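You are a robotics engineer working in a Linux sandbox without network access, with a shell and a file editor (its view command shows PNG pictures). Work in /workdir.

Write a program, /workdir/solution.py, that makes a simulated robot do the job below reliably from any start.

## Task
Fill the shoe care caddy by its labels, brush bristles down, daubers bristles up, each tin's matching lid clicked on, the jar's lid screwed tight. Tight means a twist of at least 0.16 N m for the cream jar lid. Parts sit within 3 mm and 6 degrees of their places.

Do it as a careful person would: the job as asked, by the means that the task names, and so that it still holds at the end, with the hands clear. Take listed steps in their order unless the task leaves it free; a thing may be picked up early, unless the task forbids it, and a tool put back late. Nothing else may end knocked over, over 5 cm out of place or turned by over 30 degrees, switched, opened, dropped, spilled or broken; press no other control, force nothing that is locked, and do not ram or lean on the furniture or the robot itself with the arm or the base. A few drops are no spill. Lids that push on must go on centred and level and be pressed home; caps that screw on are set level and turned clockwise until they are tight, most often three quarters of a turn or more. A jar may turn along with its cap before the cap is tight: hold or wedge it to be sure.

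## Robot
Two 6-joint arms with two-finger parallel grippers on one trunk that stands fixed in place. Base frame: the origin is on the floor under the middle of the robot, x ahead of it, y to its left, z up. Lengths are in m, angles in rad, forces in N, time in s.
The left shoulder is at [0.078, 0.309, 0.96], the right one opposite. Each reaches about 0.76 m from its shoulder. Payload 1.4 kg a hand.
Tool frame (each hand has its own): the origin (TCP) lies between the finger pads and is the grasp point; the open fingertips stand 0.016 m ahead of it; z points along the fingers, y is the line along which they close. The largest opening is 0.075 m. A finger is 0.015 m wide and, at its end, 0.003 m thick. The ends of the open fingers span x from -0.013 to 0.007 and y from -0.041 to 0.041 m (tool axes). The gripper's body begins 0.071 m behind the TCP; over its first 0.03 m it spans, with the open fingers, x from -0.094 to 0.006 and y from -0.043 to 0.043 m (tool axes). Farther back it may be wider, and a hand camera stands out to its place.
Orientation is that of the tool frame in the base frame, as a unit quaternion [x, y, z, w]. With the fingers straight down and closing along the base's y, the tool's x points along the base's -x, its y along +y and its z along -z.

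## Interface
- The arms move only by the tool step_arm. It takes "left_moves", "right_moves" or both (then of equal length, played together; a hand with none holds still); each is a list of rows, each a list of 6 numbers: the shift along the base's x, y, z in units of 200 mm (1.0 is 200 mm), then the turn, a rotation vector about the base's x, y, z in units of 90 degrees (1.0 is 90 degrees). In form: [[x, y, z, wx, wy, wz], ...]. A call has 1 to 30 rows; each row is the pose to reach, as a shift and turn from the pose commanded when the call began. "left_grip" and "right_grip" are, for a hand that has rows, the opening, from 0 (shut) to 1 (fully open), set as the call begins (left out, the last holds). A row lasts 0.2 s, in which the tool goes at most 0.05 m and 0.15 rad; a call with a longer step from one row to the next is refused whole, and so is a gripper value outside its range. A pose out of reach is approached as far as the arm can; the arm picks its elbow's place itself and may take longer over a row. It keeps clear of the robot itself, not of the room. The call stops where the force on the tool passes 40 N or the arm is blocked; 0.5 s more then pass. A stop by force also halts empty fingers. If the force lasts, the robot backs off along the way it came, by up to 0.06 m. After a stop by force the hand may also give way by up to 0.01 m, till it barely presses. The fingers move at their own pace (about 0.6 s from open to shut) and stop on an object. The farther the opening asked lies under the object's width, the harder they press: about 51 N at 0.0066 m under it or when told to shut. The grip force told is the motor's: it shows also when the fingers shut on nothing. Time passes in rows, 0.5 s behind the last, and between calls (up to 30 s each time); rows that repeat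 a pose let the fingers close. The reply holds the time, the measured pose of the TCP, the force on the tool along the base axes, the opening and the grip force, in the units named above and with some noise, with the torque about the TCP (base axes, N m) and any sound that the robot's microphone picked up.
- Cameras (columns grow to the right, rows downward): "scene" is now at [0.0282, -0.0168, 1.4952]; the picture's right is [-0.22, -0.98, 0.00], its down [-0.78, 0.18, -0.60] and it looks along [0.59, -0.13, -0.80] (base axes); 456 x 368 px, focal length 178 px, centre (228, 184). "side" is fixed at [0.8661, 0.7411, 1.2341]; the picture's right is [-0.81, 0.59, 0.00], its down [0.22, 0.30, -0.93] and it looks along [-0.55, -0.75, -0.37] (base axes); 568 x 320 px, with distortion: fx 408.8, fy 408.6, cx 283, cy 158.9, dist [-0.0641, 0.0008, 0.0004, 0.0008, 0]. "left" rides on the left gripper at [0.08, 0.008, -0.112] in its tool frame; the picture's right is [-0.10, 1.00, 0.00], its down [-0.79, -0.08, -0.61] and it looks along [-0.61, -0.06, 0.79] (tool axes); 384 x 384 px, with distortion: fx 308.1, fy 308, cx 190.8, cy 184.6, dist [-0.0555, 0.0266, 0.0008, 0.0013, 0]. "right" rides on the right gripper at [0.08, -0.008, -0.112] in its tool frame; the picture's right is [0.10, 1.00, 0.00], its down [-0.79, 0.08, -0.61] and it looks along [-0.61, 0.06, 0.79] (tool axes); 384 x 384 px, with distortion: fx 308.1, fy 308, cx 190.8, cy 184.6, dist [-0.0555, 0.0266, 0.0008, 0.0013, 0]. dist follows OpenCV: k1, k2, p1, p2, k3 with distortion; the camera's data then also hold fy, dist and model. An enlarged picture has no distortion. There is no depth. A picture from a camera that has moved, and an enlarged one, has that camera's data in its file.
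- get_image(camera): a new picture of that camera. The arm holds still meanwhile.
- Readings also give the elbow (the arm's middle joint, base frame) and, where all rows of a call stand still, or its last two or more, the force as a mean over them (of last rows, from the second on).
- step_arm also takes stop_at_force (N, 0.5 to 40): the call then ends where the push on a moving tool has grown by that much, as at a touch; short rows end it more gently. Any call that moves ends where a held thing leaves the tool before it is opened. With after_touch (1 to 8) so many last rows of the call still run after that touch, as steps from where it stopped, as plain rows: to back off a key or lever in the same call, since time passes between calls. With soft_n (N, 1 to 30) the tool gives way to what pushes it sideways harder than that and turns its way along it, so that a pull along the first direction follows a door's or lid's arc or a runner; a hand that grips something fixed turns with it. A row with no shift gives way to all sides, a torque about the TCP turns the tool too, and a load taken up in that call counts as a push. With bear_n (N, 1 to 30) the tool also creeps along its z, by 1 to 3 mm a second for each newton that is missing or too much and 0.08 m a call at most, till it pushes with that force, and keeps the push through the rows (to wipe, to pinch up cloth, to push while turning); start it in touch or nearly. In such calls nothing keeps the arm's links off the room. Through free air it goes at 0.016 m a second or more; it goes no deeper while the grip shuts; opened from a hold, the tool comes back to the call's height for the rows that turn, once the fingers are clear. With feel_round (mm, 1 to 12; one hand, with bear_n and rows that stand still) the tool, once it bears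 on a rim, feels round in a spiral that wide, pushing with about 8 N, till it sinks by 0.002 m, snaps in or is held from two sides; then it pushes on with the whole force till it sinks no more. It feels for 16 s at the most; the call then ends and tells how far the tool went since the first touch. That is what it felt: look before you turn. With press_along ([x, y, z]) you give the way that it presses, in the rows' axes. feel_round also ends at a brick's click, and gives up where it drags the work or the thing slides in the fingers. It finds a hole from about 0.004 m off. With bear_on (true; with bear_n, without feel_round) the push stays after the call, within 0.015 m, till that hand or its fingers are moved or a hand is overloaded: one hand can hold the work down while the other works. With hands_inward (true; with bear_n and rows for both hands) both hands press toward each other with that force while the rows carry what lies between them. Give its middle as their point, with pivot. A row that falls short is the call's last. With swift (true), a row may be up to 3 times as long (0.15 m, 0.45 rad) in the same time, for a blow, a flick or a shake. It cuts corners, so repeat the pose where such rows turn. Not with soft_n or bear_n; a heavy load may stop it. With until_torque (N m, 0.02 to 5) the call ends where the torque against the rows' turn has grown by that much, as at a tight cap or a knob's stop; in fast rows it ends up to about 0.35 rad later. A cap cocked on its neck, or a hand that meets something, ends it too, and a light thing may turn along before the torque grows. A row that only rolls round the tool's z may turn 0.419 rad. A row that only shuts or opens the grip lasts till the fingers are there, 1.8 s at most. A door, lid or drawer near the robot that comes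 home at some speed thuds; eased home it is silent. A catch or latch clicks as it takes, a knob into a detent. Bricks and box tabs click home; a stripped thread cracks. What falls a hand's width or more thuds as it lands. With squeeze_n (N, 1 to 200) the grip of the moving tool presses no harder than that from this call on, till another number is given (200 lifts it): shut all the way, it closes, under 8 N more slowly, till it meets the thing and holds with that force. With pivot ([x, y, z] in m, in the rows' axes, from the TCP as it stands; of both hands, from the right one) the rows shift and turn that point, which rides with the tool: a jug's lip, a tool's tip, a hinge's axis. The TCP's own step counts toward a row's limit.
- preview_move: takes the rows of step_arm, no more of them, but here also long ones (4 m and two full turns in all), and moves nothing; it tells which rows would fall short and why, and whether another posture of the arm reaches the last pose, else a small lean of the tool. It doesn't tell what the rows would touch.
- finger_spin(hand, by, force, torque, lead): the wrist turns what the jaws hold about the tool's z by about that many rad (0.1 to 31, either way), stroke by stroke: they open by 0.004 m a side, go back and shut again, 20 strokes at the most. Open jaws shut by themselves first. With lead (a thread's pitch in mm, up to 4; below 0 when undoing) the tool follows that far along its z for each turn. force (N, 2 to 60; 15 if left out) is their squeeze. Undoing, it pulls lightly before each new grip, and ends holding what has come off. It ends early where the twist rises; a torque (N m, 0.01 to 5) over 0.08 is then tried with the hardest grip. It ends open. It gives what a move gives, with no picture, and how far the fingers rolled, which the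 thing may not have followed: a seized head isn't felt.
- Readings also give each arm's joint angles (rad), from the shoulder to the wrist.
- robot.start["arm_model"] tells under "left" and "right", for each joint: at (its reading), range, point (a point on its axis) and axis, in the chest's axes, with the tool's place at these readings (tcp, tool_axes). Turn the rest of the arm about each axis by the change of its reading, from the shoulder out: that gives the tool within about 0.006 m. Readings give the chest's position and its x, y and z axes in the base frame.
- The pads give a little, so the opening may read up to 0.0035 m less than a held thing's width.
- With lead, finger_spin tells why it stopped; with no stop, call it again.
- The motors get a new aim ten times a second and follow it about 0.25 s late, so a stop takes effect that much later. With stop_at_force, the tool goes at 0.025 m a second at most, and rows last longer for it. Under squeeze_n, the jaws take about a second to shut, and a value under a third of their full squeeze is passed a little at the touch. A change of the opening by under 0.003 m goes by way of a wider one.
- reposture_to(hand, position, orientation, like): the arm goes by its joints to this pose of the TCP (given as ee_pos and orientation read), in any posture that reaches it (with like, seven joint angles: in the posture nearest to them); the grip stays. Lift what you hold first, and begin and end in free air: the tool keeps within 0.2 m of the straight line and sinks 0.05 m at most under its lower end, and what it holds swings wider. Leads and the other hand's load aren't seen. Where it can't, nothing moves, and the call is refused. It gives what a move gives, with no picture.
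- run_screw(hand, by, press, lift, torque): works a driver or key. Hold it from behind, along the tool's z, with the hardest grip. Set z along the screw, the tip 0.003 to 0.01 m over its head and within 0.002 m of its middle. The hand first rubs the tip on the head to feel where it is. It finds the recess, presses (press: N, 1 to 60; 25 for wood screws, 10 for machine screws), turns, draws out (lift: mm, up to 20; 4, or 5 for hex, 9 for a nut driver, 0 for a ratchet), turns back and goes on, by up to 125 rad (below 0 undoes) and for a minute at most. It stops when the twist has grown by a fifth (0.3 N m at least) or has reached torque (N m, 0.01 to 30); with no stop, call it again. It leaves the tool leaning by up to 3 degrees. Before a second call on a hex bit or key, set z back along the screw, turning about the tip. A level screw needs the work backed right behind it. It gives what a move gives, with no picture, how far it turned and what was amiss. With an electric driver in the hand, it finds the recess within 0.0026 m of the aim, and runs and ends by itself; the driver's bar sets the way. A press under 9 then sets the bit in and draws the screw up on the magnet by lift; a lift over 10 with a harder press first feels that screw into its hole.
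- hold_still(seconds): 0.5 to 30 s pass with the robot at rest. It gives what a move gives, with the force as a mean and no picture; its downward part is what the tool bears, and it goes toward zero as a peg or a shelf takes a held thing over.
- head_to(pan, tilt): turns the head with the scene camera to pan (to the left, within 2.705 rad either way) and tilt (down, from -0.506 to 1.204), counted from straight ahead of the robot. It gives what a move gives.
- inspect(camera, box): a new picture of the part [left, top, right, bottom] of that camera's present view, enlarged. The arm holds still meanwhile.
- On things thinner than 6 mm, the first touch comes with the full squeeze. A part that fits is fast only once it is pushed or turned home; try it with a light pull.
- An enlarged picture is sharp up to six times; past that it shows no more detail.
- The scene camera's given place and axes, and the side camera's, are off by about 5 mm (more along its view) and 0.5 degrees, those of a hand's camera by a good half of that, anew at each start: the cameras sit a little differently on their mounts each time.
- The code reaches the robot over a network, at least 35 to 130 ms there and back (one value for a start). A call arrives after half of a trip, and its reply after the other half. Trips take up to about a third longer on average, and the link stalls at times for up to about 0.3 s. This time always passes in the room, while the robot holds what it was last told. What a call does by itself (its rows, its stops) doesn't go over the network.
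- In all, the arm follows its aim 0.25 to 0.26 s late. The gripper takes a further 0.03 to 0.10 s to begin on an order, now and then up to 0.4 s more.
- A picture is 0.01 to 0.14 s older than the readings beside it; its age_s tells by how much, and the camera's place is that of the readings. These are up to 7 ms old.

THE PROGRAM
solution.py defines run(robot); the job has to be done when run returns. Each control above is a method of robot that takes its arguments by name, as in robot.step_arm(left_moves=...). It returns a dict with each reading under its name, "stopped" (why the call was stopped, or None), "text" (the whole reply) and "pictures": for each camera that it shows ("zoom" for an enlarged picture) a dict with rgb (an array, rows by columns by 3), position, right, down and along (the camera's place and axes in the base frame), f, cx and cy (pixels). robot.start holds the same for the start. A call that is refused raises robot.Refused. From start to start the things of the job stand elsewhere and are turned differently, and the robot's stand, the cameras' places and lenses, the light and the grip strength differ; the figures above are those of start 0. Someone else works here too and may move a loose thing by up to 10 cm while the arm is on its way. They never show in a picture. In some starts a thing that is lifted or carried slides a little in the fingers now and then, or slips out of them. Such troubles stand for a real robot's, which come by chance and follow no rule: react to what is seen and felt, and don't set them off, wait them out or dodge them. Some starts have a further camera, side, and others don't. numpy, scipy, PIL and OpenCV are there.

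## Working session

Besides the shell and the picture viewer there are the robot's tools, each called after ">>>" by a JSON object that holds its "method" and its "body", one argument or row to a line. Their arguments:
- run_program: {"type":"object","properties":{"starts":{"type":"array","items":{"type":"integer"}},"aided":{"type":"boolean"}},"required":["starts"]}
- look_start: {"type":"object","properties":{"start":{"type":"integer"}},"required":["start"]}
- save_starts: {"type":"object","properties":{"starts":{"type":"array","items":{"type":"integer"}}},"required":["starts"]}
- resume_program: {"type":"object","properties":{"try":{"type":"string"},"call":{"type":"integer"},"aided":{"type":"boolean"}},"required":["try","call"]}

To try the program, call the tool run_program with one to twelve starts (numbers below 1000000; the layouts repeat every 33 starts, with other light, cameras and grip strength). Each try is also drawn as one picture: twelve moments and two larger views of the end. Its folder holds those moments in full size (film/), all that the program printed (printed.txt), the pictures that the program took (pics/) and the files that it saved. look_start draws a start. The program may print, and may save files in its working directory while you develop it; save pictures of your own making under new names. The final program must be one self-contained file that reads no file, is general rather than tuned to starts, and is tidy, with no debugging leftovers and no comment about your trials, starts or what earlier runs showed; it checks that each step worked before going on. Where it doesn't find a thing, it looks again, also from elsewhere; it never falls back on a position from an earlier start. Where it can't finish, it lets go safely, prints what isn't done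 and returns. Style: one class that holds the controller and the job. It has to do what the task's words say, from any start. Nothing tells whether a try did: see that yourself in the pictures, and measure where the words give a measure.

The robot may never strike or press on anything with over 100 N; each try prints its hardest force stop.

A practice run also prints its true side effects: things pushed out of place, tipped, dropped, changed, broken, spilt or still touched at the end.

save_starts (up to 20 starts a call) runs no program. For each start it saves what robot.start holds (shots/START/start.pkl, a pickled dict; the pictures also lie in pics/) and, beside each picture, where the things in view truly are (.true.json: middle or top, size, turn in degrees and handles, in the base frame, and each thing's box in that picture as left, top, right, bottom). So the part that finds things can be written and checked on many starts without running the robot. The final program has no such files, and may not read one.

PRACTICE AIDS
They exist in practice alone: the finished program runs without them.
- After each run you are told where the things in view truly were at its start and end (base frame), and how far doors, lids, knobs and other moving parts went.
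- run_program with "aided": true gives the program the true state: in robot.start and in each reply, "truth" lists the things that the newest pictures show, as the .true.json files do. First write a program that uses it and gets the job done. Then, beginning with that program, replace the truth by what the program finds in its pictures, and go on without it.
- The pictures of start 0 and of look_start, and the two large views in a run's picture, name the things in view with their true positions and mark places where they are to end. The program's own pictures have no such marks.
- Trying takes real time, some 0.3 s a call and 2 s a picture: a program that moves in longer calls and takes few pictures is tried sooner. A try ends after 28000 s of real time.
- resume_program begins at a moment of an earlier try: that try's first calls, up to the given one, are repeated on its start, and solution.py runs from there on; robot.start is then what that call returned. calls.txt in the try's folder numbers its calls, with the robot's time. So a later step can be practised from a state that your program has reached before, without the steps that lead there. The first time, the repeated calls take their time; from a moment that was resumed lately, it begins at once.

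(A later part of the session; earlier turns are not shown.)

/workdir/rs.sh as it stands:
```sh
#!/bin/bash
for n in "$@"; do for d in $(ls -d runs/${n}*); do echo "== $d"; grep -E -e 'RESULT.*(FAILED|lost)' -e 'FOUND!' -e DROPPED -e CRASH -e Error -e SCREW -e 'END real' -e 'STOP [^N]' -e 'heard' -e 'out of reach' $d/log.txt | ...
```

```bash
cd /workdir && awk '$1>=112 && $1<=220' runs/055_start1057/log.txt | cut -c1-200 | head -100; echo; awk '$1>=590 && $1<=617' runs/055_start1056/log.txt | cut -c1-200
```

```text
 114  223.9 PLAN brush lH2.3@55l7 3.9s
 114  223.9 CHECKPOINT 114 MOVE brush lH2.3@55l7
 117  237.3  follow left True dq [ 0.3  0.3  0.9 -1.  -0.1  0.2]
 118  237.3  cal left v28 sup 0.68 n 34 jump [-0.5 -0.6 -0.1 | -0.2 -0.3 -0.1] sd [0.2 0.4 0.2 | 0.1 0.1 0.3]
 118  237.3  located brush merit 1.66 sup 0.77 n 98 [-0.1 0.3 0.3 | -0.2 0.6 0.1] (-125.7 -181.9 -0.1 t0.4)
 121  241.1  settle 0.8 in 3 miss [2.4 -0.9 5.1 | -0.3 -0.4 0.3]
 124  245.5  settle 0.9 in 2 miss [0.9 0.2 1.1 | -0.0 -0.0 0.0]
 125  247.5  grip 0.0 -> 37.1 49.8
 125  247.5  pick True
 128  256.8  follow left True dq [-0.   1.6 -3.1  1.6  0.9 -0.3]
 130  258.0  cal left v29 sup 0.60 n 240 jump [-3.0 3.0 0.7 | 0.1 -0.3 0.0] sd [0.2 0.4 0.1 | 0.1 0.1 0.1]
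 130  258.0  hold brush sup 0.74 n 108 change [-1.0 0.8 -1.0 | -0.0 -0.3 0.2] (65.4 89.3 42.6 t7.6) 
 135  264.5  settle 0.8 in 5 miss [-0.6 0.4 -1.7 | 0.5 -0.6 0.2]
 137  265.7  cal left v30 sup 0.58 n 228 jump [-0.7 0.8 -0.5 | 0.1 0.4 0.2] sd [0.1 0.3 0.1 | 0.1 0.1 0.1]
 137  265.7  hold brush sup 0.73 n 108 change [-0.6 0.0 0.6 | 0.0 -0.1 -0.1] (62.9 82.9 28.5 t6.9) 
 137  265.7  settle 4.1 in 0 miss [-2.6 0.7 -3.1 | 0.6 0.1 0.4]
 140  270.1  settle 13.3 in 3 miss [-5.3 1.7 1.4 | 0.3 0.6 0.1]
 142  271.3  cal left v31 sup 0.52 n 269 jump [-1.4 0.0 -1.1 | -0.0 0.2 -0.1] sd [0.1 0.3 0.1 | 0.1 0.1 0.1]
 142  271.3  hold brush sup 0.74 n 108 change [0.3 -0.1 -0.5 | 0.1 0.1 0.2] (58.6 84.4 31.9 t6.3) 
 142  271.3  settle 16.3 in 0 miss [-6.9 2.2 0.4 | 0.4 0.7 -0.2]
 146  276.6  settle 7.2 in 4 miss [1.0 0.0 -8.3 | 0.2 0.2 -0.0]
 148  277.9  cal left v32 sup 0.50 n 159 jump [-0.3 1.4 0.0 | -0.0 0.0 0.1] sd [0.1 0.2 0.1 | 0.1 0.1 0.1]
 148  277.9  hold brush sup 0.74 n 107 change [0.6 -0.3 -0.7 | -0.1 0.1 -0.0] (63.5 85.4 20.2 t6.4) 
 148  277.9  settle 5.8 in 0 miss [-2.1 3.2 -11.4 | 0.4 0.6 0.2]
 151  282.2  settle 12.1 in 3 miss [2.4 2.4 -10.2 | 0.5 -0.4 0.3]
 153  283.4  cal left v33 sup 0.29 n 198 jump [0.0 0.0 0.0 | 0.0 0.0 0.0] sd [0.2 0.3 0.1 | 0.1 0.1 0.1]
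 153  283.4  hold brush sup 0.73 n 108 change [-0.6 -0.2 0.5 | -0.1 -0.1 -0.3] (67.8 83.5 22.6 t7.2) 
 153  283.4  settle 10.3 in 0 miss [2.2 1.4 -8.9 | 0.3 -0.2 0.4]
 160  292.6  settle 10.8 in 7 miss [0.8 2.0 -14.7 | 0.4 0.0 0.3]
 160  292.6  enter False [2.0 1.7 -10.2 | 0.4 0.0 0.3] F [-1.2  1.1 -1.9]
 163  297.0  follow left True dq [-0.1  1.1  0.3 -1.9  0.6 -0.2]
 165  298.2  cal left v34 sup 0.58 n 229 jump [1.5 0.5 0.1 | 0.1 -0.0 0.0] sd [0.1 0.2 0.1 | 0.1 0.1 0.1]
 165  298.2  hold brush sup 0.72 n 108 change [0.2 0.4 -0.0 | 0.0 0.1 0.2] (65.3 86.5 28.5 t9.5) 
 175  309.0  settle 3.7 in 10 miss [1.6 -0.2 -0.0 | -0.3 0.8 -0.0]
 177  310.2  cal left v35 sup 0.61 n 222 jump [-0.3 -0.3 0.2 | 0.0 0.3 -0.0] sd [0.1 0.2 0.1 | 0.1 0.1 0.1]
 177  310.2  hold brush sup 0.71 n 108 change [0.4 -0.3 -0.3 | 0.0 0.0 -0.0] (66.8 80.2 31.6 t8.9) 
 177  310.2  settle 1.9 in 0 miss [0.9 0.0 -0.0 | -0.2 1.1 -0.0]
 180  313.5  settle 0.8 in 3 miss [-0.1 -0.3 -0.6 | -0.1 1.3 -0.1]
 182  314.7  cal left v36 sup 0.62 n 225 jump [0.2 0.1 0.1 | 0.0 -0.0 0.0] sd [0.1 0.2 0.1 | 0.1 0.1 0.1]
 182  314.7  hold brush sup 0.73 n 108 change [-0.3 0.3 0.5 | -0.0 -0.0 -0.0] (68.3 79.0 33.6 t9.1) 
 182  314.7  settle 4.5 in 0 miss [2.3 -1.3 2.0 | -0.2 0.9 -0.1]
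 189  321.9  settle 0.5 in 7 miss [0.3 -0.0 0.2 | 0.1 0.7 -0.1]
 191  323.1  cal left v37 sup 0.61 n 228 jump [1.7 -0.4 0.5 | -0.0 -0.2 -0.1] sd [0.1 0.2 0.1 | 0.1 0.1 0.1]
 191  323.1  hold brush sup 0.72 n 108 change [-0.2 0.1 0.2 | 0.0 -0.0 -0.0] (68.4 79.5 32.2 t9.4) 
 191  323.1  settle 4.6 in 0 miss [2.1 -0.7 0.6 | 0.1 0.6 -0.2]
 192  324.4  settle 1.0 in 1 miss [0.1 -0.4 -0.3 | 0.1 1.1 0.0]
 194  325.6  cal left v38 sup 0.59 n 226 jump [0.3 0.1 0.1 | -0.0 0.1 0.0] sd [0.1 0.2 0.1 | 0.1 0.1 0.1]
 194  325.6  hold brush sup 0.70 n 108 change [0.3 -0.3 -0.4 | -0.1 0.0 -0.1] (65.8 80.3 30.8 t8.7) 
 194  325.6  settle 0.7 in 0 miss [-0.3 0.1 -0.8 | 0.1 1.3 0.1]
 196  347.1   CALL step_arm {'bear_n': 9, 'feel_round': 4, 'press_along': [0, 0, -1]} STOP None {'the left tool went since the first touch': [0.0001, 0.0001, -0.0011]}
 197  347.9  enter False [7.9 -12.0 0.3 | -7.1 -4.4 -3.7] F [-0.9 -1.4  2.4]
 200  352.3  follow left True dq [ 0.1  1.3 -1.8  1.5 -0.4 -0.1]
 202  353.5  cal left v39 sup 0.59 n 236 jump [-1.2 -0.1 0.4 | 0.1 0.1 -0.0] sd [0.1 0.3 0.1 | 0.1 0.1 0.1]
 202  353.5  hold brush sup 0.73 n 107 change [-5.0 0.3 -2.0 | -0.0 -2.3 0.0] (61.8 79.3 46.0 t9.5) 
 206  365.2  follow left True dq [ 0.3  0.9 -0.9  0.7 -0.1  0.1]
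 208  366.4  cal left v40 sup 0.75 n 45 jump [0.8 1.2 -0.0 | -0.2 -0.0 -0.2] sd [0.1 0.3 0.1 | 0.1 0.1 0.1]
 208  366.4  hold brush sup 0.77 n 107 change [2.0 0.1 1.5 | -0.2 1.1 0.3] (-130.6 -121.1 8.4 t1.4) 
 210  369.0  settle 0.2 in 2 miss [0.3 0.2 0.3 | 0.1 0.0 -0.4]
 211  370.8  lower stopped 3.7 above (-122.6 -128.0 3.7 t2.0) F [-1.7  1.8  1. ] [-0.14 -0.01  0.07]
 215  375.6  grip 52.1 -> 52.0 0.1
 217  378.2  cal left v41 sup 0.71 n 66 jump [1.0 -0.3 0.1 | -0.1 -0.0 0.1] sd [0.2 0.4 0.2 | 0.0 0.1 0.1]
 217  378.2  located brush merit 1.68 sup 0.79 n 77 [-1.1 -1.5 -4.8 | 1.7 1.2 0.2] (-123.7 -130.0 -0.6 t0.3)
 217  378.2 RESULT brush lH2.3@55l7 FAILED calls 103 (-123.7 -130.0 -0.6 t0.3) 
 219  387.4  follow left True dq [ 0.3  0.3 -0.3  0.2 -0.2  0.5]

 590 1031.2  press ask 30 a15 F [ 1.4  0.3 23.9] Mz 0.11 [-2.4 -0.7 -2.5 | -0.2 0.4 0.4]
 591 1032.9  press ask 34 a30 F [ 2.4 -0.5 29.3] Mz 0.13 [-3.4 -0.6 -7.7 | -0.7 1.0 0.4]
 592 1034.5  press ask 34 a45 F [ 2.1 -0.1 29. ] Mz 0.13 [-2.6 -2.0 -6.8 | -0.3 0.5 0.2]
 593 1036.2  press ask 35 a60 F [-0.6 -1.8 31.3] Mz 0.09 [-2.5 0.0 -7.9 | -0.5 0.7 0.2]
 594 1037.8  press ask 34 a75 F [ 0.   0.  31.7] Mz 0.11 [-2.3 -2.6 -8.5 | -0.5 0.4 0.0]
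 595 1039.4  press ask 33 a90 F [-2.2 -1.1 29.3] Mz 0.08 [-1.8 -2.0 -8.1 | -0.8 0.5 0.5]
 596 1041.1  press ask 33 a105 F [-3.  -0.1 29.6] Mz 0.1 [-1.9 -3.2 -8.4 | -0.8 0.7 0.1]
 597 1042.7  press ask 34 a120 F [-3.7 -0.7 27.3] Mz 0.1 [-1.5 -2.6 -8.4 | -1.2 0.8 0.8]
 598 1044.2   CALL step_arm {} STOP stopped in row 5 (right hand): the arm was blocked; the commanded pose is now the measured one {'stopped in row 5 (right hand)': 'the arm was blocked; the commanded
 599 1045.1  press ask 35 a135 F [ 0.1 -0.8  1.3] Mz 0.05 [3.4 -3.2 0.7 | -0.9 -0.1 4.0]
 600 1046.9  press ask 32 a150 F [-4.   0.6 25.9] Mz 0.03 [-1.0 -3.1 -6.9 | -1.3 1.3 0.6]
 602 1049.6  grip 66.8 -> 67.0 0.1
 604 1057.0  grip 0.0 -> 45.0 51.0
 605 1058.3  press ask 14 a0 F [-3.   0.4  9.5] Mz -0.02 [-0.7 0.2 -0.2 | 0.1 0.1 -0.3]
 606 1059.5  press ask 24 a0 F [-2.1 -1.  20.1] Mz 0.0 [-1.1 0.7 -1.5 | 0.1 0.2 -0.2]
 607 1061.2  press ask 30 a15 F [ 1.3 -0.7 24.3] Mz 0.13 [-2.6 -0.5 -3.4 | -0.2 0.3 0.3]
 608 1062.8  press ask 32 a30 F [-2.1 -0.4 27.1] Mz 0.1 [-2.5 -0.3 -5.5 | -0.3 0.9 0.2]
 609 1064.4  press ask 32 a45 F [ 1.3 -1.  26.9] Mz 0.14 [-2.0 -1.8 -4.2 | -0.1 0.0 0.1]
 610 1066.1  press ask 32 a60 F [ 3.3 -1.8 27.1] Mz 0.22 [-2.0 -0.3 -3.9 | -0.4 0.1 1.2]
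 611 1067.7  press ask 32 a75 F [ 1.1 -1.  26. ] Mz 0.3 [-2.3 -2.6 -4.2 | -0.4 0.4 1.4]
 612 1069.3  press ask 32 a90 F [-3.2 -1.6 26.1] Mz 0.42 [-1.7 -1.7 -5.7 | -0.7 0.7 2.6]
 613 1071.0  press ask 32 a105 F [-4.1 -0.4 26.5] Mz 0.31 [0.1 -2.5 -4.1 | -0.6 0.4 1.7]
 614 1072.6  press ask 32 a120 F [-4.4 -0.6 27.9] Mz 0.36 [-2.5 -1.7 -8.5 | -0.8 1.4 2.2]
 615 1074.3  press ask 32 a135 F [-3.6 -1.9 29.8] Mz 0.37 [-2.3 -2.8 -9.0 | -0.5 1.4 2.4]
 616 1074.3 SCREW True drag 0.095 rel False
```

>>> {"method": "run_program", "body": {
  "starts": [1068,1069,1070,1071,1072,1073,1074,1075,1076,1077,1078,1079]
}}

```text
start 1068: the program ran to its end; ended at 982 s after 565 calls; force stops 0; side effects: none; picture: runs/056_start1068/film.png
truly, at the start (base frame, m): black wax tin middle [0.403, 0.222, 0.775], turned -24.0 degrees; brown wax tin middle [0.471, 0.344, 0.764], turned 15.0 degrees; red wax tin middle [0.54, 0.155, 0.775], turned -90.0 degrees; shoe cream jar middle [0.55, 0.245, 0.787], turned -90.0 degrees; horsehair brush middle [0.53, -0.415, 0.779], turned 0.0 degrees; suede block middle [0.501, -0.494, 0.778], turned 180.0 degrees; black dauber middle [0.459, 0.138, 0.811], turned 64.0 degrees; white dauber middle [0.43, 0.09, 0.811], turned -90.0 degrees; black wax lid middle [0.545, -0.335, 0.769], turned -90.0 degrees; brown wax lid middle [0.329, -0.242, 0.768], turned -87.0 degrees; red wax lid middle [0.378, -0.421, 0.769], turned -72.0 degrees; cream jar lid middle [0.32, 0.319, 0.764], turned -112.0 degrees; shoe care work board middle [0.465, -0.1, 0.768], turned -90.0 degrees; shoe care caddy middle [0.485, -0.1, 0.782], turned -90.0 degrees
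truly, at the end (base frame, m): black wax tin middle [0.448, 0.011, 0.785], turned -71.0 degrees; brown wax tin middle [0.449, -0.063, 0.785], turned 13.0 degrees; red wax tin middle [0.449, -0.138, 0.785], turned -136.0 degrees; shoe cream jar middle [0.449, -0.212, 0.797], turned 154.0 degrees; horsehair brush middle [0.55, -0.018, 0.789], turned 89.0 degrees; suede block middle [0.549, -0.121, 0.788], turned -91.0 degrees; black dauber middle [0.551, -0.174, 0.821], turned 33.0 degrees; white dauber middle [0.551, -0.224, 0.821], turned -120.0 degrees; black wax lid middle [0.448, 0.011, 0.794], turned -61.0 degrees; brown wax lid middle [0.449, -0.063, 0.794], turned 33.0 degrees; red wax lid middle [0.449, -0.138, 0.794], turned -28.0 degrees; cream jar lid middle [0.449, -0.212, 0.819], turned -76.0 degrees
truly, parts that move: spray trigger turns from 0 (shut) to 20 (open) degrees: -0 at the start, -0 to -0 on the way, -0 at the end
The caddy is filled and all lids are on.

start 1069: the program ran to its end; ended at 1251 s after 696 calls; force stops 0; side effects: none; picture: runs/056_start1069/film.png
truly, at the start (base frame, m): black wax tin middle [0.39, 0.255, 0.775], turned -90.0 degrees; brown wax tin middle [0.482, 0.437, 0.764], turned 100.0 degrees; red wax tin middle [0.525, 0.232, 0.775], turned -42.0 degrees; shoe cream jar middle [0.55, 0.345, 0.787], turned -90.0 degrees; horsehair brush middle [0.53, -0.315, 0.779], turned 0.0 degrees; suede block middle [0.637, 0.089, 0.763], turned -95.0 degrees; black dauber middle [0.456, 0.213, 0.811], turned 174.0 degrees; white dauber middle [0.405, 0.193, 0.811], turned -92.0 degrees; black wax lid middle [0.545, -0.235, 0.769], turned -90.0 degrees; brown wax lid middle [0.325,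 -0.199, 0.766], turned 156.0 degrees; red wax lid middle [0.339, -0.349, 0.769], turned 109.0 degrees; cream jar lid middle [0.354, 0.361, 0.769], turned 38.0 degrees; shoe care work board middle [0.465, 0.0, 0.768], turned -90.0 degrees; shoe care caddy middle [0.485, 0.0, 0.782], turned -90.0 degrees
truly, at the end (base frame, m): black wax tin middle [0.45, 0.112, 0.785], turned 165.0 degrees; brown wax tin middle [0.449, 0.037, 0.785], turned -5.0 degrees; red wax tin middle [0.449, -0.038, 0.785], turned -132.0 degrees; shoe cream jar middle [0.448, -0.111, 0.797], turned 144.0 degrees; horsehair brush middle [0.549, 0.084, 0.789], turned 90.0 degrees; suede block middle [0.549, -0.021, 0.788], turned -90.0 degrees; black dauber middle [0.551, -0.074, 0.821], turned 116.0 degrees; white dauber middle [0.551, -0.124, 0.821], turned -167.0 degrees; black wax lid middle [0.45, 0.112, 0.794], turned -46.0 degrees; brown wax lid middle [0.449, 0.037, 0.794], turned -66.0 degrees; red wax lid middle [0.449, -0.038, 0.794], turned 152.0 degrees; cream jar lid middle [0.448, -0.111, 0.819], turned 14.0 degrees; measuring jug middle [0.15, -0.83, 0.872], turned 110.0 degrees
truly, parts that move: spray trigger turns from 0 (shut) to 20 (open) degrees: -0 at the start, -0 to -0 on the way, -0 at the end
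The caddy is filled and all lids are on.

start 1070: the program ran to its end; ended at 1216 s after 653 calls; force stops 0; side effects: none; picture: runs/056_start1070/film.png
truly, at the start (base frame, m): black wax tin middle [0.465, 0.265, 0.775], turned 3.0 degrees; brown wax tin middle [0.555, 0.333, 0.775], turned -16.0 degrees; red wax tin middle [0.59, 0.255, 0.775], turned -90.0 degrees; shoe cream jar middle [0.581, 0.466, 0.773], turned -8.0 degrees; horsehair brush middle [0.613, -0.375, 0.779], turned 79.0 degrees; suede block middle [0.369, -0.207, 0.773], turned -48.0 degrees; black dauber middle [0.535, 0.226, 0.811], turned 5.0 degrees; white dauber middle [0.48, 0.19, 0.811], turned -90.0 degrees; black wax lid middle [0.595, -0.235, 0.769], turned -90.0 degrees; brown wax lid middle [0.378, -0.285, 0.767], turned -142.0 degrees; red wax lid middle [0.508, -0.415, 0.767], turned 149.0 degrees; cream jar lid middle [0.396, 0.391, 0.769], turned 78.0 degrees; shoe care work board middle [0.515, 0.0, 0.768], turned -90.0 degrees; shoe care caddy middle [0.535, 0.0, 0.782], turned -90.0 degrees
truly, at the end (base frame, m): black wax tin middle [0.5, 0.111, 0.785], turned -178.0 degrees; brown wax tin middle [0.499, 0.037, 0.785], turned 138.0 degrees; red wax tin middle [0.5, -0.036, 0.785], turned -147.0 degrees; shoe cream jar middle [0.499, -0.111, 0.797], turned -113.0 degrees; horsehair brush middle [0.601, 0.081, 0.789], turned 90.0 degrees; suede block middle [0.599, -0.021, 0.788], turned 89.0 degrees; black dauber middle [0.601, -0.074, 0.821], turned 4.0 degrees; white dauber middle [0.602, -0.124, 0.821], turned -120.0 degrees; black wax lid middle [0.5, 0.111, 0.794], turned -32.0 degrees; brown wax lid middle [0.499, 0.037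, 0.794], turned -113.0 degrees; red wax lid middle [0.5, -0.036, 0.794], turned -94.0 degrees; cream jar lid middle [0.499, -0.111, 0.819], turned 6.0 degrees; measuring jug middle [0.2, -0.83, 0.872], turned 110.0 degrees; sponge middle [0.03, -0.8, 0.816]
truly, parts that move: spray trigger turns from 0 (shut) to 20 (open) degrees: -0 at the start, -0 to -0 on the way, -0 at the end
The caddy is filled and all lids are on.

start 1071: the program ran to its end; ended at 1139 s after 524 calls; force stops 0; side effects: none; picture: runs/056_start1071/film.png
truly, at the start (base frame, m): black wax tin middle [0.339, 0.106, 0.775], turned -148.0 degrees; brown wax tin middle [0.365, 0.195, 0.775], turned -90.0 degrees; red wax tin middle [0.44, 0.105, 0.775], turned -90.0 degrees; shoe cream jar middle [0.418, 0.32, 0.772], turned -178.0 degrees; horsehair brush middle [0.434, -0.512, 0.779], turned 93.0 degrees; suede block middle [0.378, -0.576, 0.767], turned -170.0 degrees; black dauber middle [0.395, 0.04, 0.811], turned -90.0 degrees; white dauber middle [0.27, 0.075, 0.811], turned -80.0 degrees; black wax lid middle [0.445, -0.385, 0.769], turned -90.0 degrees; brown wax lid middle [0.224, -0.449, 0.766], turned -69.0 degrees; red wax lid middle [0.254, -0.537, 0.769], turned 7.0 degrees; cream jar lid middle [0.246, 0.192, 0.769], turned 170.0 degrees; shoe care caddy middle [0.385, -0.15, 0.782], turned -90.0 degrees; shoe care work board middle [0.365, -0.15, 0.768], turned -90.0 degrees; loose side post middle [0.661, -0.105, 0.926], turned -112.0 degrees; lower side post middle [0.641, -0.2, 0.832], turned -88.0 degrees
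truly, at the end (base frame, m): black wax tin middle [0.349, -0.039, 0.785], turned 140.0 degrees; brown wax tin middle [0.348, -0.114, 0.785], turned -31.0 degrees; red wax tin middle [0.35, -0.187, 0.785], turned -120.0 degrees; shoe cream jar middle [0.349, -0.26, 0.797], turned -62.0 degrees; horsehair brush middle [0.448, -0.069, 0.789], turned -90.0 degrees; suede block middle [0.45, -0.171, 0.788], turned -90.0 degrees; black dauber middle [0.451, -0.224, 0.821], turned -103.0 degrees; white dauber middle [0.451, -0.274, 0.821], turned -123.0 degrees; black wax lid middle [0.349, -0.039, 0.794], turned 61.0 degrees; brown wax lid middle [0.348, -0.114, 0.794], turned -9.0 degrees; red wax lid middle [0.35, -0.187, 0.794], turned 82.0 degrees; cream jar lid middle [0.349, -0.26, 0.819], turned -112.0 degrees
truly, parts that move: spray trigger turns from 0 (shut) to 20 (open) degrees: -0 at the start, -0 to -0 on the way, -0 at the end
The caddy is filled and all lids are on.

start 1072: the program ran to its end; ended at 1019 s after 562 calls; force stops 0; side effects: none; picture: runs/056_start1072/film.png
truly, at the start (base frame, m): black wax tin middle [0.436, 0.166, 0.775], turned 53.0 degrees; brown wax tin middle [0.465, 0.245, 0.775], turned -90.0 degrees; red wax tin middle [0.546, 0.17, 0.775], turned -2.0 degrees; shoe cream jar middle [0.544, 0.254, 0.787], turned 44.0 degrees; horsehair brush middle [0.515, -0.453, 0.779], turned 94.0 degrees; suede block middle [0.35, -0.467, 0.778], turned 142.0 degrees; black dauber middle [0.495, 0.09, 0.811], turned -90.0 degrees; white dauber middle [0.404, 0.082, 0.811], turned -107.0 degrees; black wax lid middle [0.545, -0.335, 0.769], turned -90.0 degrees; brown wax lid middle [0.328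, -0.387, 0.767], turned -49.0 degrees; red wax lid middle [0.418, -0.491, 0.769], turned -95.0 degrees; cream jar lid middle [0.371, 0.298, 0.769], turned 95.0 degrees; shoe care caddy middle [0.485, -0.1, 0.782], turned -90.0 degrees; shoe care work board middle [0.465, -0.1, 0.768], turned -90.0 degrees
truly, at the end (base frame, m): black wax tin middle [0.449, 0.012, 0.785], turned 6.0 degrees; brown wax tin middle [0.449, -0.063, 0.785], turned -136.0 degrees; red wax tin middle [0.45, -0.137, 0.785], turned -35.0 degrees; shoe cream jar middle [0.449, -0.211, 0.797], turned -71.0 degrees; horsehair brush middle [0.551, -0.019, 0.789], turned -90.0 degrees; suede block middle [0.549, -0.121, 0.788], turned 90.0 degrees; black dauber middle [0.551, -0.174, 0.821], turned -120.0 degrees; white dauber middle [0.551, -0.224, 0.821], turned -154.0 degrees; black wax lid middle [0.449, 0.012, 0.794], turned -60.0 degrees; brown wax lid middle [0.449, -0.063, 0.794], turned -76.0 degrees; red wax lid middle [0.45, -0.137, 0.794], turned -64.0 degrees; cream jar lid middle [0.449, -0.211, 0.819], turned 101.0 degrees
truly, parts that move: spray trigger turns from 0 (shut) to 20 (open) degrees: -0 at the start, -0 to -0 on the way, -0 at the end
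The caddy is filled and all lids are on.

start 1073: the program ran to its end; ended at 1140 s after 606 calls; force stops 0; side effects: none; picture: runs/056_start1073/film.png
truly, at the start (base frame, m): black wax tin middle [0.363, 0.228, 0.775], turned -150.0 degrees; brown wax tin middle [0.425, 0.344, 0.764], turned 129.0 degrees; red wax tin middle [0.54, 0.155, 0.775], turned -90.0 degrees; shoe cream jar middle [0.531, 0.335, 0.781], turned 171.0 degrees; horsehair brush middle [0.535, -0.453, 0.779], turned -95.0 degrees; suede block middle [0.311, -0.428, 0.767], turned 120.0 degrees; black dauber middle [0.473, 0.122, 0.811], turned -165.0 degrees; white dauber middle [0.43, 0.09, 0.811], turned -90.0 degrees; black wax lid middle [0.532, -0.313, 0.769], turned 106.0 degrees; brown wax lid middle [0.328, -0.312, 0.768], turned -172.0 degrees; red wax lid middle [0.382, -0.405, 0.769], turned -21.0 degrees; cream jar lid middle [0.342, 0.322, 0.764], turned 27.0 degrees; shoe care work board middle [0.465, -0.1, 0.768], turned -90.0 degrees; shoe care caddy middle [0.485, -0.1, 0.782], turned -90.0 degrees
truly, at the end (base frame, m): black wax tin middle [0.449, 0.01, 0.785], turned -162.0 degrees; brown wax tin middle [0.449, -0.064, 0.785], turned 25.0 degrees; red wax tin middle [0.45, -0.138, 0.785], turned 56.0 degrees; shoe cream jar middle [0.449, -0.211, 0.797], turned -43.0 degrees; horsehair brush middle [0.551, -0.02, 0.789], turned 90.0 degrees; suede block middle [0.55, -0.122, 0.788], turned 90.0 degrees; black dauber middle [0.552, -0.175, 0.821], turned 166.0 degrees; white dauber middle [0.552, -0.224, 0.821], turned -119.0 degrees; black wax lid middle [0.449, 0.01, 0.794], turned 138.0 degrees; brown wax lid middle [0.449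, -0.064, 0.794], turned 129.0 degrees; red wax lid middle [0.45, -0.138, 0.794], turned 23.0 degrees; cream jar lid middle [0.449, -0.211, 0.819], turned -85.0 degrees
truly, parts that move: spray trigger turns from 0 (shut) to 20 (open) degrees: -0 at the start, -0 to -0 on the way, -0 at the end
The caddy is filled and all lids are on.

start 1074: the program ran to its end; ended at 1201 s after 658 calls; force stops 0; side effects: none; picture: runs/056_start1074/film.png
truly, at the start (base frame, m): black wax tin middle [0.332, 0.166, 0.775], turned 96.0 degrees; brown wax tin middle [0.411, 0.317, 0.775], turned 70.0 degrees; red wax tin middle [0.48, 0.214, 0.775], turned -179.0 degrees; shoe cream jar middle [0.492, 0.42, 0.772], turned -1.0 degrees; horsehair brush middle [0.492, -0.421, 0.779], turned -83.0 degrees; suede block middle [0.586, -0.027, 0.763], turned -67.0 degrees; black dauber middle [0.445, 0.14, 0.811], turned -90.0 degrees; white dauber middle [0.404, 0.147, 0.811], turned 10.0 degrees; black wax lid middle [0.495, -0.285, 0.769], turned -90.0 degrees; brown wax lid middle [0.375, -0.307, 0.769], turned 55.0 degrees; red wax lid middle [0.406, -0.408, 0.769], turned -108.0 degrees; cream jar lid middle [0.309, 0.347, 0.769], turned 167.0 degrees; shoe care caddy middle [0.435, -0.05, 0.782], turned -90.0 degrees; shoe care work board middle [0.415, -0.05, 0.768], turned -90.0 degrees; lower side post middle [0.684, 0.142, 0.832], turned -88.0 degrees; lower side post middle [0.691, -0.1, 0.832], turned -88.0 degrees
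truly, at the end (base frame, m): black wax tin middle [0.399, 0.061, 0.785], turned 80.0 degrees; brown wax tin middle [0.399, -0.013, 0.785], turned 27.0 degrees; red wax tin middle [0.4, -0.087, 0.785], turned 125.0 degrees; shoe cream jar middle [0.399, -0.161, 0.797], turned 135.0 degrees; horsehair brush middle [0.501, 0.033, 0.789], turned 90.0 degrees; suede block middle [0.5, -0.071, 0.788], turned -90.0 degrees; black dauber middle [0.502, -0.124, 0.821], turned 179.0 degrees; white dauber middle [0.501, -0.174, 0.821], turned -33.0 degrees; black wax lid middle [0.399, 0.061, 0.794], turned 120.0 degrees; brown wax lid middle [0.399, -0.013, 0.794], turned 144.0 degrees; red wax lid middle [0.4, -0.087, 0.794], turned -34.0 degrees; cream jar lid middle [0.399, -0.161, 0.819], turned 124.0 degrees; measuring jug middle [0.1, -0.88, 0.872], turned 110.0 degrees
truly, parts that move: spray trigger turns from 0 (shut) to 20 (open) degrees: -0 at the start, -0 to -0 on the way, -0 at the end
The caddy is filled and all lids are on.

start 1075: the program ran to its end; ended at 1078 s after 560 calls; force stops 0; side effects: none; picture: runs/056_start1075/film.png
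truly, at the start (base frame, m): black wax tin middle [0.311, 0.206, 0.775], turned -78.0 degrees; brown wax tin middle [0.331, 0.375, 0.77], turned -3.0 degrees; red wax tin middle [0.434, 0.234, 0.775], turned 1.0 degrees; shoe cream jar middle [0.451, 0.332, 0.787], turned -89.0 degrees; horsehair brush middle [0.407, -0.452, 0.779], turned 72.0 degrees; suede block middle [0.518, -0.145, 0.772], turned -43.0 degrees; black dauber middle [0.395, 0.14, 0.811], turned -90.0 degrees; white dauber middle [0.33, 0.14, 0.811], turned -90.0 degrees; black wax lid middle [0.46, -0.327, 0.769], turned 95.0 degrees; brown wax lid middle [0.241, -0.322, 0.769], turned 87.0 degrees; red wax lid middle [0.287, -0.441, 0.769], turned 13.0 degrees; cream jar lid middle [0.25, 0.36, 0.767], turned -74.0 degrees; spray trigger middle [0.622, -0.462, 0.948], turned to -0.0 degrees (shut 0.0, open 20.0); shoe cleaner spray bottle middle [0.596, -0.464, 0.872], turned -174.0 degrees; shoe care work board middle [0.365, -0.05, 0.768], turned -90.0 degrees; shoe care caddy middle [0.385, -0.05, 0.782], turned -90.0 degrees
truly, at the end (base frame, m): black wax tin middle [0.35, 0.062, 0.785], turned -169.0 degrees; brown wax tin middle [0.349, -0.013, 0.785], turned -137.0 degrees; red wax tin middle [0.349, -0.087, 0.785], turned 2.0 degrees; shoe cream jar middle [0.349, -0.162, 0.797], turned 94.0 degrees; horsehair brush middle [0.451, 0.034, 0.789], turned -90.0 degrees; suede block middle [0.55, -0.186, 0.763], turned -86.0 degrees; black dauber middle [0.451, -0.124, 0.821], turned -151.0 degrees; white dauber middle [0.451, -0.174, 0.821], turned 166.0 degrees; black wax lid middle [0.35, 0.062, 0.794], turned 157.0 degrees; brown wax lid middle [0.349, -0.013, 0.794], turned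 -151.0 degrees; red wax lid middle [0.349, -0.087, 0.794], turned 73.0 degrees; cream jar lid middle [0.349, -0.162, 0.819], turned 4.0 degrees; spray trigger middle [0.622, -0.462, 0.948], turned to -0.0 degrees (shut 0.0, open 20.0)
truly, parts that move: spray trigger turns from 0 (shut) to 20 (open) degrees: -0 at the start, -0 to -0 on the way, -0 at the end
Not done: suede block.

start 1076: the program ran to its end; ended at 1084 s after 610 calls; force stops 0; side effects: none; picture: runs/056_start1076/film.png
truly, at the start (base frame, m): black wax tin middle [0.334, 0.259, 0.775], turned 156.0 degrees; brown wax tin middle [0.482, 0.332, 0.775], turned 5.0 degrees; red wax tin middle [0.54, 0.255, 0.775], turned -90.0 degrees; shoe cream jar middle [0.56, 0.433, 0.781], turned 2.0 degrees; horsehair brush middle [0.53, -0.315, 0.779], turned 0.0 degrees; suede block middle [0.349, -0.004, 0.778], turned -61.0 degrees; black dauber middle [0.483, 0.217, 0.811], turned -53.0 degrees; white dauber middle [0.43, 0.19, 0.811], turned -90.0 degrees; black wax lid middle [0.521, -0.208, 0.769], turned 134.0 degrees; brown wax lid middle [0.329, -0.298, 0.768], turned 24.0 degrees; red wax lid middle [0.383, -0.395, 0.769], turned 67.0 degrees; cream jar lid middle [0.38, 0.345, 0.769], turned -90.0 degrees; shoe care work board middle [0.465, 0.0, 0.768], turned -90.0 degrees; shoe care caddy middle [0.485, 0.0, 0.782], turned -90.0 degrees
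truly, at the end (base frame, m): black wax tin middle [0.45, 0.111, 0.785], turned 112.0 degrees; brown wax tin middle [0.449, 0.036, 0.785], turned -41.0 degrees; red wax tin middle [0.449, -0.038, 0.785], turned -147.0 degrees; shoe cream jar middle [0.45, -0.111, 0.797], turned 168.0 degrees; horsehair brush middle [0.55, 0.084, 0.789], turned 90.0 degrees; suede block middle [0.55, -0.022, 0.788], turned -89.0 degrees; black dauber middle [0.552, -0.074, 0.821], turned -97.0 degrees; white dauber middle [0.552, -0.124, 0.821], turned -150.0 degrees; black wax lid middle [0.45, 0.111, 0.794], turned 175.0 degrees; brown wax lid middle [0.449, 0.036, 0.794], turned 172.0 degrees; red wax lid middle [0.449, -0.038, 0.794], turned 171.0 degrees; cream jar lid middle [0.45, -0.111, 0.819], turned -104.0 degrees; measuring jug middle [0.15, -0.83, 0.872], turned 110.0 degrees; sponge middle [-0.02, -0.8, 0.816]
truly, parts that move: spray trigger turns from 0 (shut) to 20 (open) degrees: -0 at the start, -0 to -0 on the way, -0 at the end
The caddy is filled and all lids are on.

start 1077: the program ran to its end; ended at 1094 s after 579 calls; force stops 0; side effects: none; picture: runs/056_start1077/film.png
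truly, at the start (base frame, m): black wax tin middle [0.236, 0.129, 0.775], turned -48.0 degrees; brown wax tin middle [0.361, 0.19, 0.775], turned 73.0 degrees; red wax tin middle [0.44, 0.155, 0.775], turned -90.0 degrees; shoe cream jar middle [0.45, 0.245, 0.787], turned -90.0 degrees; horsehair brush middle [0.365, -0.377, 0.779], turned -85.0 degrees; suede block middle [0.536, -0.1, 0.763], turned -122.0 degrees; black dauber middle [0.419, 0.091, 0.811], turned -75.0 degrees; white dauber middle [0.33, 0.09, 0.811], turned -90.0 degrees; black wax lid middle [0.445, -0.335, 0.769], turned -90.0 degrees; brown wax lid middle [0.228, -0.335, 0.768], turned 43.0 degrees; red wax lid middle [0.313, -0.524, 0.765], turned -69.0 degrees; cream jar lid middle [0.229, 0.329, 0.764], turned -47.0 degrees; shoe care caddy middle [0.385, -0.1, 0.782], turned -90.0 degrees; shoe care work board middle [0.365, -0.1, 0.768], turned -90.0 degrees; lower side post middle [0.634, 0.092, 0.832], turned -88.0 degrees; lower side post middle [0.641, -0.15, 0.832], turned -88.0 degrees
truly, at the end (base frame, m): black wax tin middle [0.348, 0.011, 0.785], turned 169.0 degrees; brown wax tin middle [0.349, -0.063, 0.785], turned 29.0 degrees; red wax tin middle [0.349, -0.137, 0.785], turned -41.0 degrees; shoe cream jar middle [0.349, -0.21, 0.797], turned 118.0 degrees; horsehair brush middle [0.448, -0.018, 0.789], turned 89.0 degrees; suede block middle [0.449, -0.121, 0.788], turned 90.0 degrees; black dauber middle [0.451, -0.174, 0.821], turned -105.0 degrees; white dauber middle [0.451, -0.224, 0.821], turned -164.0 degrees; black wax lid middle [0.348, 0.011, 0.794], turned 0.0 degrees; brown wax lid middle [0.349, -0.063, 0.794], turned 145.0 degrees; red wax lid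 middle [0.349, -0.137, 0.794], turned 51.0 degrees; cream jar lid middle [0.349, -0.21, 0.819], turned 6.0 degrees
truly, parts that move: spray trigger turns from 0 (shut) to 20 (open) degrees: -0 at the start, -0 to -0 on the way, -0 at the end
The caddy is filled and all lids are on.

start 1078: the program ran to its end; ended at 1000 s after 561 calls; force stops 0; side effects: none; picture: runs/056_start1078/film.png
truly, at the start (base frame, m): black wax tin middle [0.317, 0.123, 0.77], turned 110.0 degrees; brown wax tin middle [0.506, 0.28, 0.77], turned 151.0 degrees; red wax tin middle [0.54, 0.105, 0.775], turned -90.0 degrees; shoe cream jar middle [0.55, 0.195, 0.787], turned -90.0 degrees; horsehair brush middle [0.53, -0.465, 0.779], turned 0.0 degrees; suede block middle [0.311, -0.229, 0.772], turned 32.0 degrees; black dauber middle [0.524, 0.032, 0.811], turned -167.0 degrees; white dauber middle [0.417, 0.082, 0.811], turned 33.0 degrees; black wax lid middle [0.545, -0.385, 0.769], turned -90.0 degrees; brown wax lid middle [0.322, -0.398, 0.766], turned -88.0 degrees; red wax lid middle [0.461, -0.551, 0.769], turned 138.0 degrees; cream jar lid middle [0.338, 0.274, 0.764], turned 166.0 degrees; shoe care work board middle [0.465, -0.15, 0.768], turned -90.0 degrees; shoe care caddy middle [0.485, -0.15, 0.782], turned -90.0 degrees
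truly, at the end (base frame, m): black wax tin middle [0.449, -0.039, 0.785], turned -70.0 degrees; brown wax tin middle [0.448, -0.114, 0.785], turned 10.0 degrees; red wax tin middle [0.45, -0.187, 0.785], turned -117.0 degrees; shoe cream jar middle [0.449, -0.26, 0.797], turned 153.0 degrees; horsehair brush middle [0.551, -0.066, 0.789], turned 90.0 degrees; suede block middle [0.55, -0.171, 0.788], turned -90.0 degrees; black dauber middle [0.551, -0.224, 0.821], turned 180.0 degrees; white dauber middle [0.551, -0.274, 0.821], turned -11.0 degrees; black wax lid middle [0.449, -0.039, 0.794], turned 30.0 degrees; brown wax lid middle [0.448, -0.114, 0.794], turned -133.0 degrees; red wax lid middle [0.45, -0.187, 0.794], turned -177.0 degrees; cream jar lid middle [0.449, -0.26, 0.819], turned -147.0 degrees
truly, parts that move: spray trigger turns from 0 (shut) to 20 (open) degrees: -0 at the start, -0 to -0 on the way, -0 at the end
The caddy is filled and all lids are on.

start 1079: the program ran to its end; ended at 1051 s after 612 calls; force stops 0; side effects: none; picture: runs/056_start1079/film.png
truly, at the start (base frame, m): black wax tin middle [0.335, 0.198, 0.775], turned 163.0 degrees; brown wax tin middle [0.452, 0.378, 0.77], turned -100.0 degrees; red wax tin middle [0.529, 0.206, 0.775], turned 159.0 degrees; shoe cream jar middle [0.527, 0.33, 0.787], turned -156.0 degrees; horsehair brush middle [0.53, -0.365, 0.779], turned 0.0 degrees; suede block middle [0.356, -0.37, 0.778], turned -144.0 degrees; black dauber middle [0.495, 0.14, 0.811], turned -90.0 degrees; white dauber middle [0.453, 0.166, 0.811], turned 150.0 degrees; black wax lid middle [0.545, -0.285, 0.769], turned -90.0 degrees; brown wax lid middle [0.392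, -0.264, 0.769], turned -131.0 degrees; red wax lid middle [0.472, -0.455, 0.769], turned -64.0 degrees; cream jar lid middle [0.322, 0.343, 0.765], turned 35.0 degrees; shoe care work board middle [0.465, -0.05, 0.768], turned -90.0 degrees; shoe care caddy middle [0.485, -0.05, 0.782], turned -90.0 degrees
truly, at the end (base frame, m): black wax tin middle [0.45, 0.062, 0.785], turned 149.0 degrees; brown wax tin middle [0.449, -0.013, 0.785], turned 138.0 degrees; red wax tin middle [0.449, -0.088, 0.785], turned 77.0 degrees; shoe cream jar middle [0.449, -0.16, 0.797], turned 56.0 degrees; horsehair brush middle [0.551, 0.032, 0.789], turned 90.0 degrees; suede block middle [0.549, -0.071, 0.788], turned 90.0 degrees; black dauber middle [0.551, -0.124, 0.821], turned -136.0 degrees; white dauber middle [0.552, -0.174, 0.821], turned 121.0 degrees; black wax lid middle [0.45, 0.062, 0.794], turned -46.0 degrees; brown wax lid middle [0.449, -0.013, 0.794], turned -72.0 degrees; red wax lid middle [0.449, -0.088, 0.794], turned -5.0 degrees; cream jar lid middle [0.449, -0.16, 0.819], turned 35.0 degrees; measuring jug middle [0.15, -0.88, 0.872], turned 110.0 degrees
The caddy is filled and all lids are on.
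```

```bash
cd /workdir && ./rs.sh 056; grep -n -e 'block' runs/056_start1075/log.txt | cut -c1-200 | head -60
```

```text
== runs/056_start1068
 479  828.5 SCREW True drag 0.10500000000000001 rel False
 565  981.4 END real 1564 s cpu 142 undone []
== runs/056_start1069
 428  780.6 RESULT cream jar lH0.3@30 lost calls 3  
 441  809.9   CALL step_arm {} STOP stopped in row 9 (left hand): the held thing left the tool; the commanded pose is now the measured one {'stopped in row 9 (left hand)': 'the held thing le
 443  811.8  DROPPED cream jar (-11.8 329.1 112.0 t134.4)
 443  811.8 RESULT cream jar lH0.5@45 FAILED calls 10  
 593 1072.3 SCREW True drag 0.11 rel False
 642 1161.2   CALL step_arm {'bear_n': 9, 'feel_round': 4, 'press_along': [0, 0, -1]} STOP stopped in row 3 (left hand): it sank and bears again, or is held from two sides; the commanded pos
 696 1250.7 END real 1873 s cpu 199 undone []
== runs/056_start1070
 238  487.2 RESULT brown tin lH0.2@15 lost calls 3  
 409  804.1 RESULT cream jar lr3.5@90(-127,-120,t12) lost calls 27  
 537 1026.5   CALL step_arm {} STOP stopped in row 5 (right hand): the arm was blocked; the commanded pose is now the measured one {'stopped in row 5 (right hand)': 'the arm was blocked; the
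 542 1034.0   CALL step_arm {} STOP stopped in row 5 (right hand): the arm was blocked; the commanded pose is now the measured one {'stopped in row 5 (right hand)': 'the arm was blocked; the
 562 1066.1 SCREW True drag 0.10500000000000001 rel False
 653 1216.0 END real 1869 s cpu 233 undone []
== runs/056_start1071
 447  997.9 SCREW True drag 0.08499999999999999 rel False
 524 1138.4 END real 1791 s cpu 257 undone []
== runs/056_start1072
 468  860.9 SCREW True drag 0.11 rel False
 562 1018.3 END real 1517 s cpu 117 undone []
== runs/056_start1073
 260  512.0 RESULT red tin lH0.9@35 FAILED calls 7 (55.0 256.2 0.1 t0.3) 
 524  993.2 SCREW True drag 0.09 rel False
 606 1139.4 END real 1871 s cpu 229 undone []
== runs/056_start1074
 537 1010.0 SCREW True drag 0.09 rel False
 599 1101.1   CALL step_arm {'bear_n': 9, 'feel_round': 4, 'press_along': [0, 0, -1]} STOP stopped in row 3 (right hand): it sank and bears again, or is held from two sides; the commanded po
 658 1200.7 END real 1858 s cpu 211 undone []
== runs/056_start1075
  43  127.3 RESULT suede block rr4.8@55L33(20,-220,t0) FAILED calls 12 (128.2 -93.9 -4.2 t19.2) 
  53  157.5 RESULT suede block rr5.2@55L33(20,-220,t12) lost calls 5  
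 460  873.1 SCREW True drag 0.1 rel False
 560 1077.9 END real 1672 s cpu 164 undone ['suede block']
== runs/056_start1076
 117  256.3   CALL step_arm {'bear_n': 9, 'feel_round': 4, 'press_along': [0, 0, -1]} STOP stopped in row 3 (left hand): it sank and bears again, or is held from two sides; the commanded pos
 506  917.4   CALL step_arm {} STOP stopped in row 5 (right hand): the arm was blocked; the commanded pose is now the measured one {'stopped in row 5 (right hand)': 'the arm was blocked; the
 513  926.4 SCREW True drag 0.095 rel False
 610 1083.5 END real 1755 s cpu 141 undone []
== runs/056_start1077
 502  952.7 SCREW True drag 0.1 rel False
 579 1094.1 END real 1731 s cpu 159 undone []
== runs/056_start1078
 472  849.7 SCREW True drag 0.08 rel False
 561  999.9 END real 1618 s cpu 139 undone []
== runs/056_start1079
 381  660.1 RESULT cream jar lH0.4@35 FAILED calls 30 (-33.3 -115.5 6.3 t0.7) 
 527  907.9 SCREW True drag 0.095 rel False
 612 1051.2 END real 1667 s cpu 136 undone []
1:   8    9.6  found v1 suede block m 1.61 (129.4 -96.4 -6.6 t18.6) 
34:  31   98.4 PLAN suede block rr4.8@55L33(20,-220,t0) 21.2s
35:  31   98.4 CHECKPOINT 31 MOVE suede block rr4.8@55L33(20,-220,t0)
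38:  36  115.0  located suede block merit 1.13 sup 0.74 n 31 [-1.2 2.5 2.4 | 3.6 1.1 4.3] (128.2 -93.9 -4.2 t19.2)
43:  43  127.3 RESULT suede block rr4.8@55L33(20,-220,t0) FAILED calls 12 (128.2 -93.9 -4.2 t19.2) 
45:  48  138.5 PLAN suede block rr5.2@55L33(20,-220,t12) 25.1s
46:  48  138.5 CHECKPOINT 48 MOVE suede block rr5.2@55L33(20,-220,t12)
49:  53  157.5  located suede block merit 0.40 sup 0.64 n 25 [-3.7 0.3 -5.3 | 1.4 4.4 -0.1] (124.5 -93.6 -9.5 t23.5)
50:  53  157.5 RESULT suede block rr5.2@55L33(20,-220,t12) lost calls 5  
53:  59  169.7  found v15 suede block m 1.59 (148.8 -137.5 1.8 t89.9) 
54:  59  169.7 PLAN suede block NONE 0.8s
80:  98  258.3 PLAN suede block NONE 1.3s
104: 130  317.0 PLAN suede block NONE 0.5s
130: 163  371.6 PLAN suede block NONE 1.1s
155: 202  435.1 PLAN suede block NONE 0.6s
187: 242  502.9 PLAN suede block NONE 0.4s
215: 283  569.2 PLAN suede block NONE 0.5s
239: 311  617.8 PLAN suede block NONE 0.5s
271: 363  691.6 PLAN suede block NONE 0.4s
291: 391  754.4 PLAN suede block NONE 0.5s
354: 469  886.2 PLAN suede block NONE 0.5s
377: 507  950.7 PLAN suede block NONE 0.5s
402: 542 1015.7 PLAN suede block NONE 0.6s
405: 544 1028.7  located suede block merit 1.49 sup 0.77 n 57 [-0.3 0.2 0.1 | -0.4 -0.3 -0.2] (148.5 -137.3 2.0 t89.7)
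406: 544 1028.7 PLAN suede block NONE 0.5s
409: 548 1036.4 PLAN suede block NONE 0.5s
412: 550 1049.2  located suede block merit 1.42 sup 0.77 n 70 [-0.0 0.0 -0.1 | -0.7 0.2 -0.7] (148.4 -137.3 1.9 t89.9)
413: 550 1049.2 PLAN suede block NONE 0.4s
416: 554 1057.1 PLAN suede block NONE 0.4s
419: 556 1070.2  located suede block merit 1.47 sup 0.79 n 70 [-0.0 0.4 0.0 | 0.6 -0.0 0.5] (148.4 -136.8 1.9 t89.9)
420: 556 1070.2 PLAN suede block NONE 0.6s
423: 560 1077.9 PLAN suede block NONE 0.4s
424: 560 1077.9 END real 1672 s cpu 164 undone ['suede block']
```

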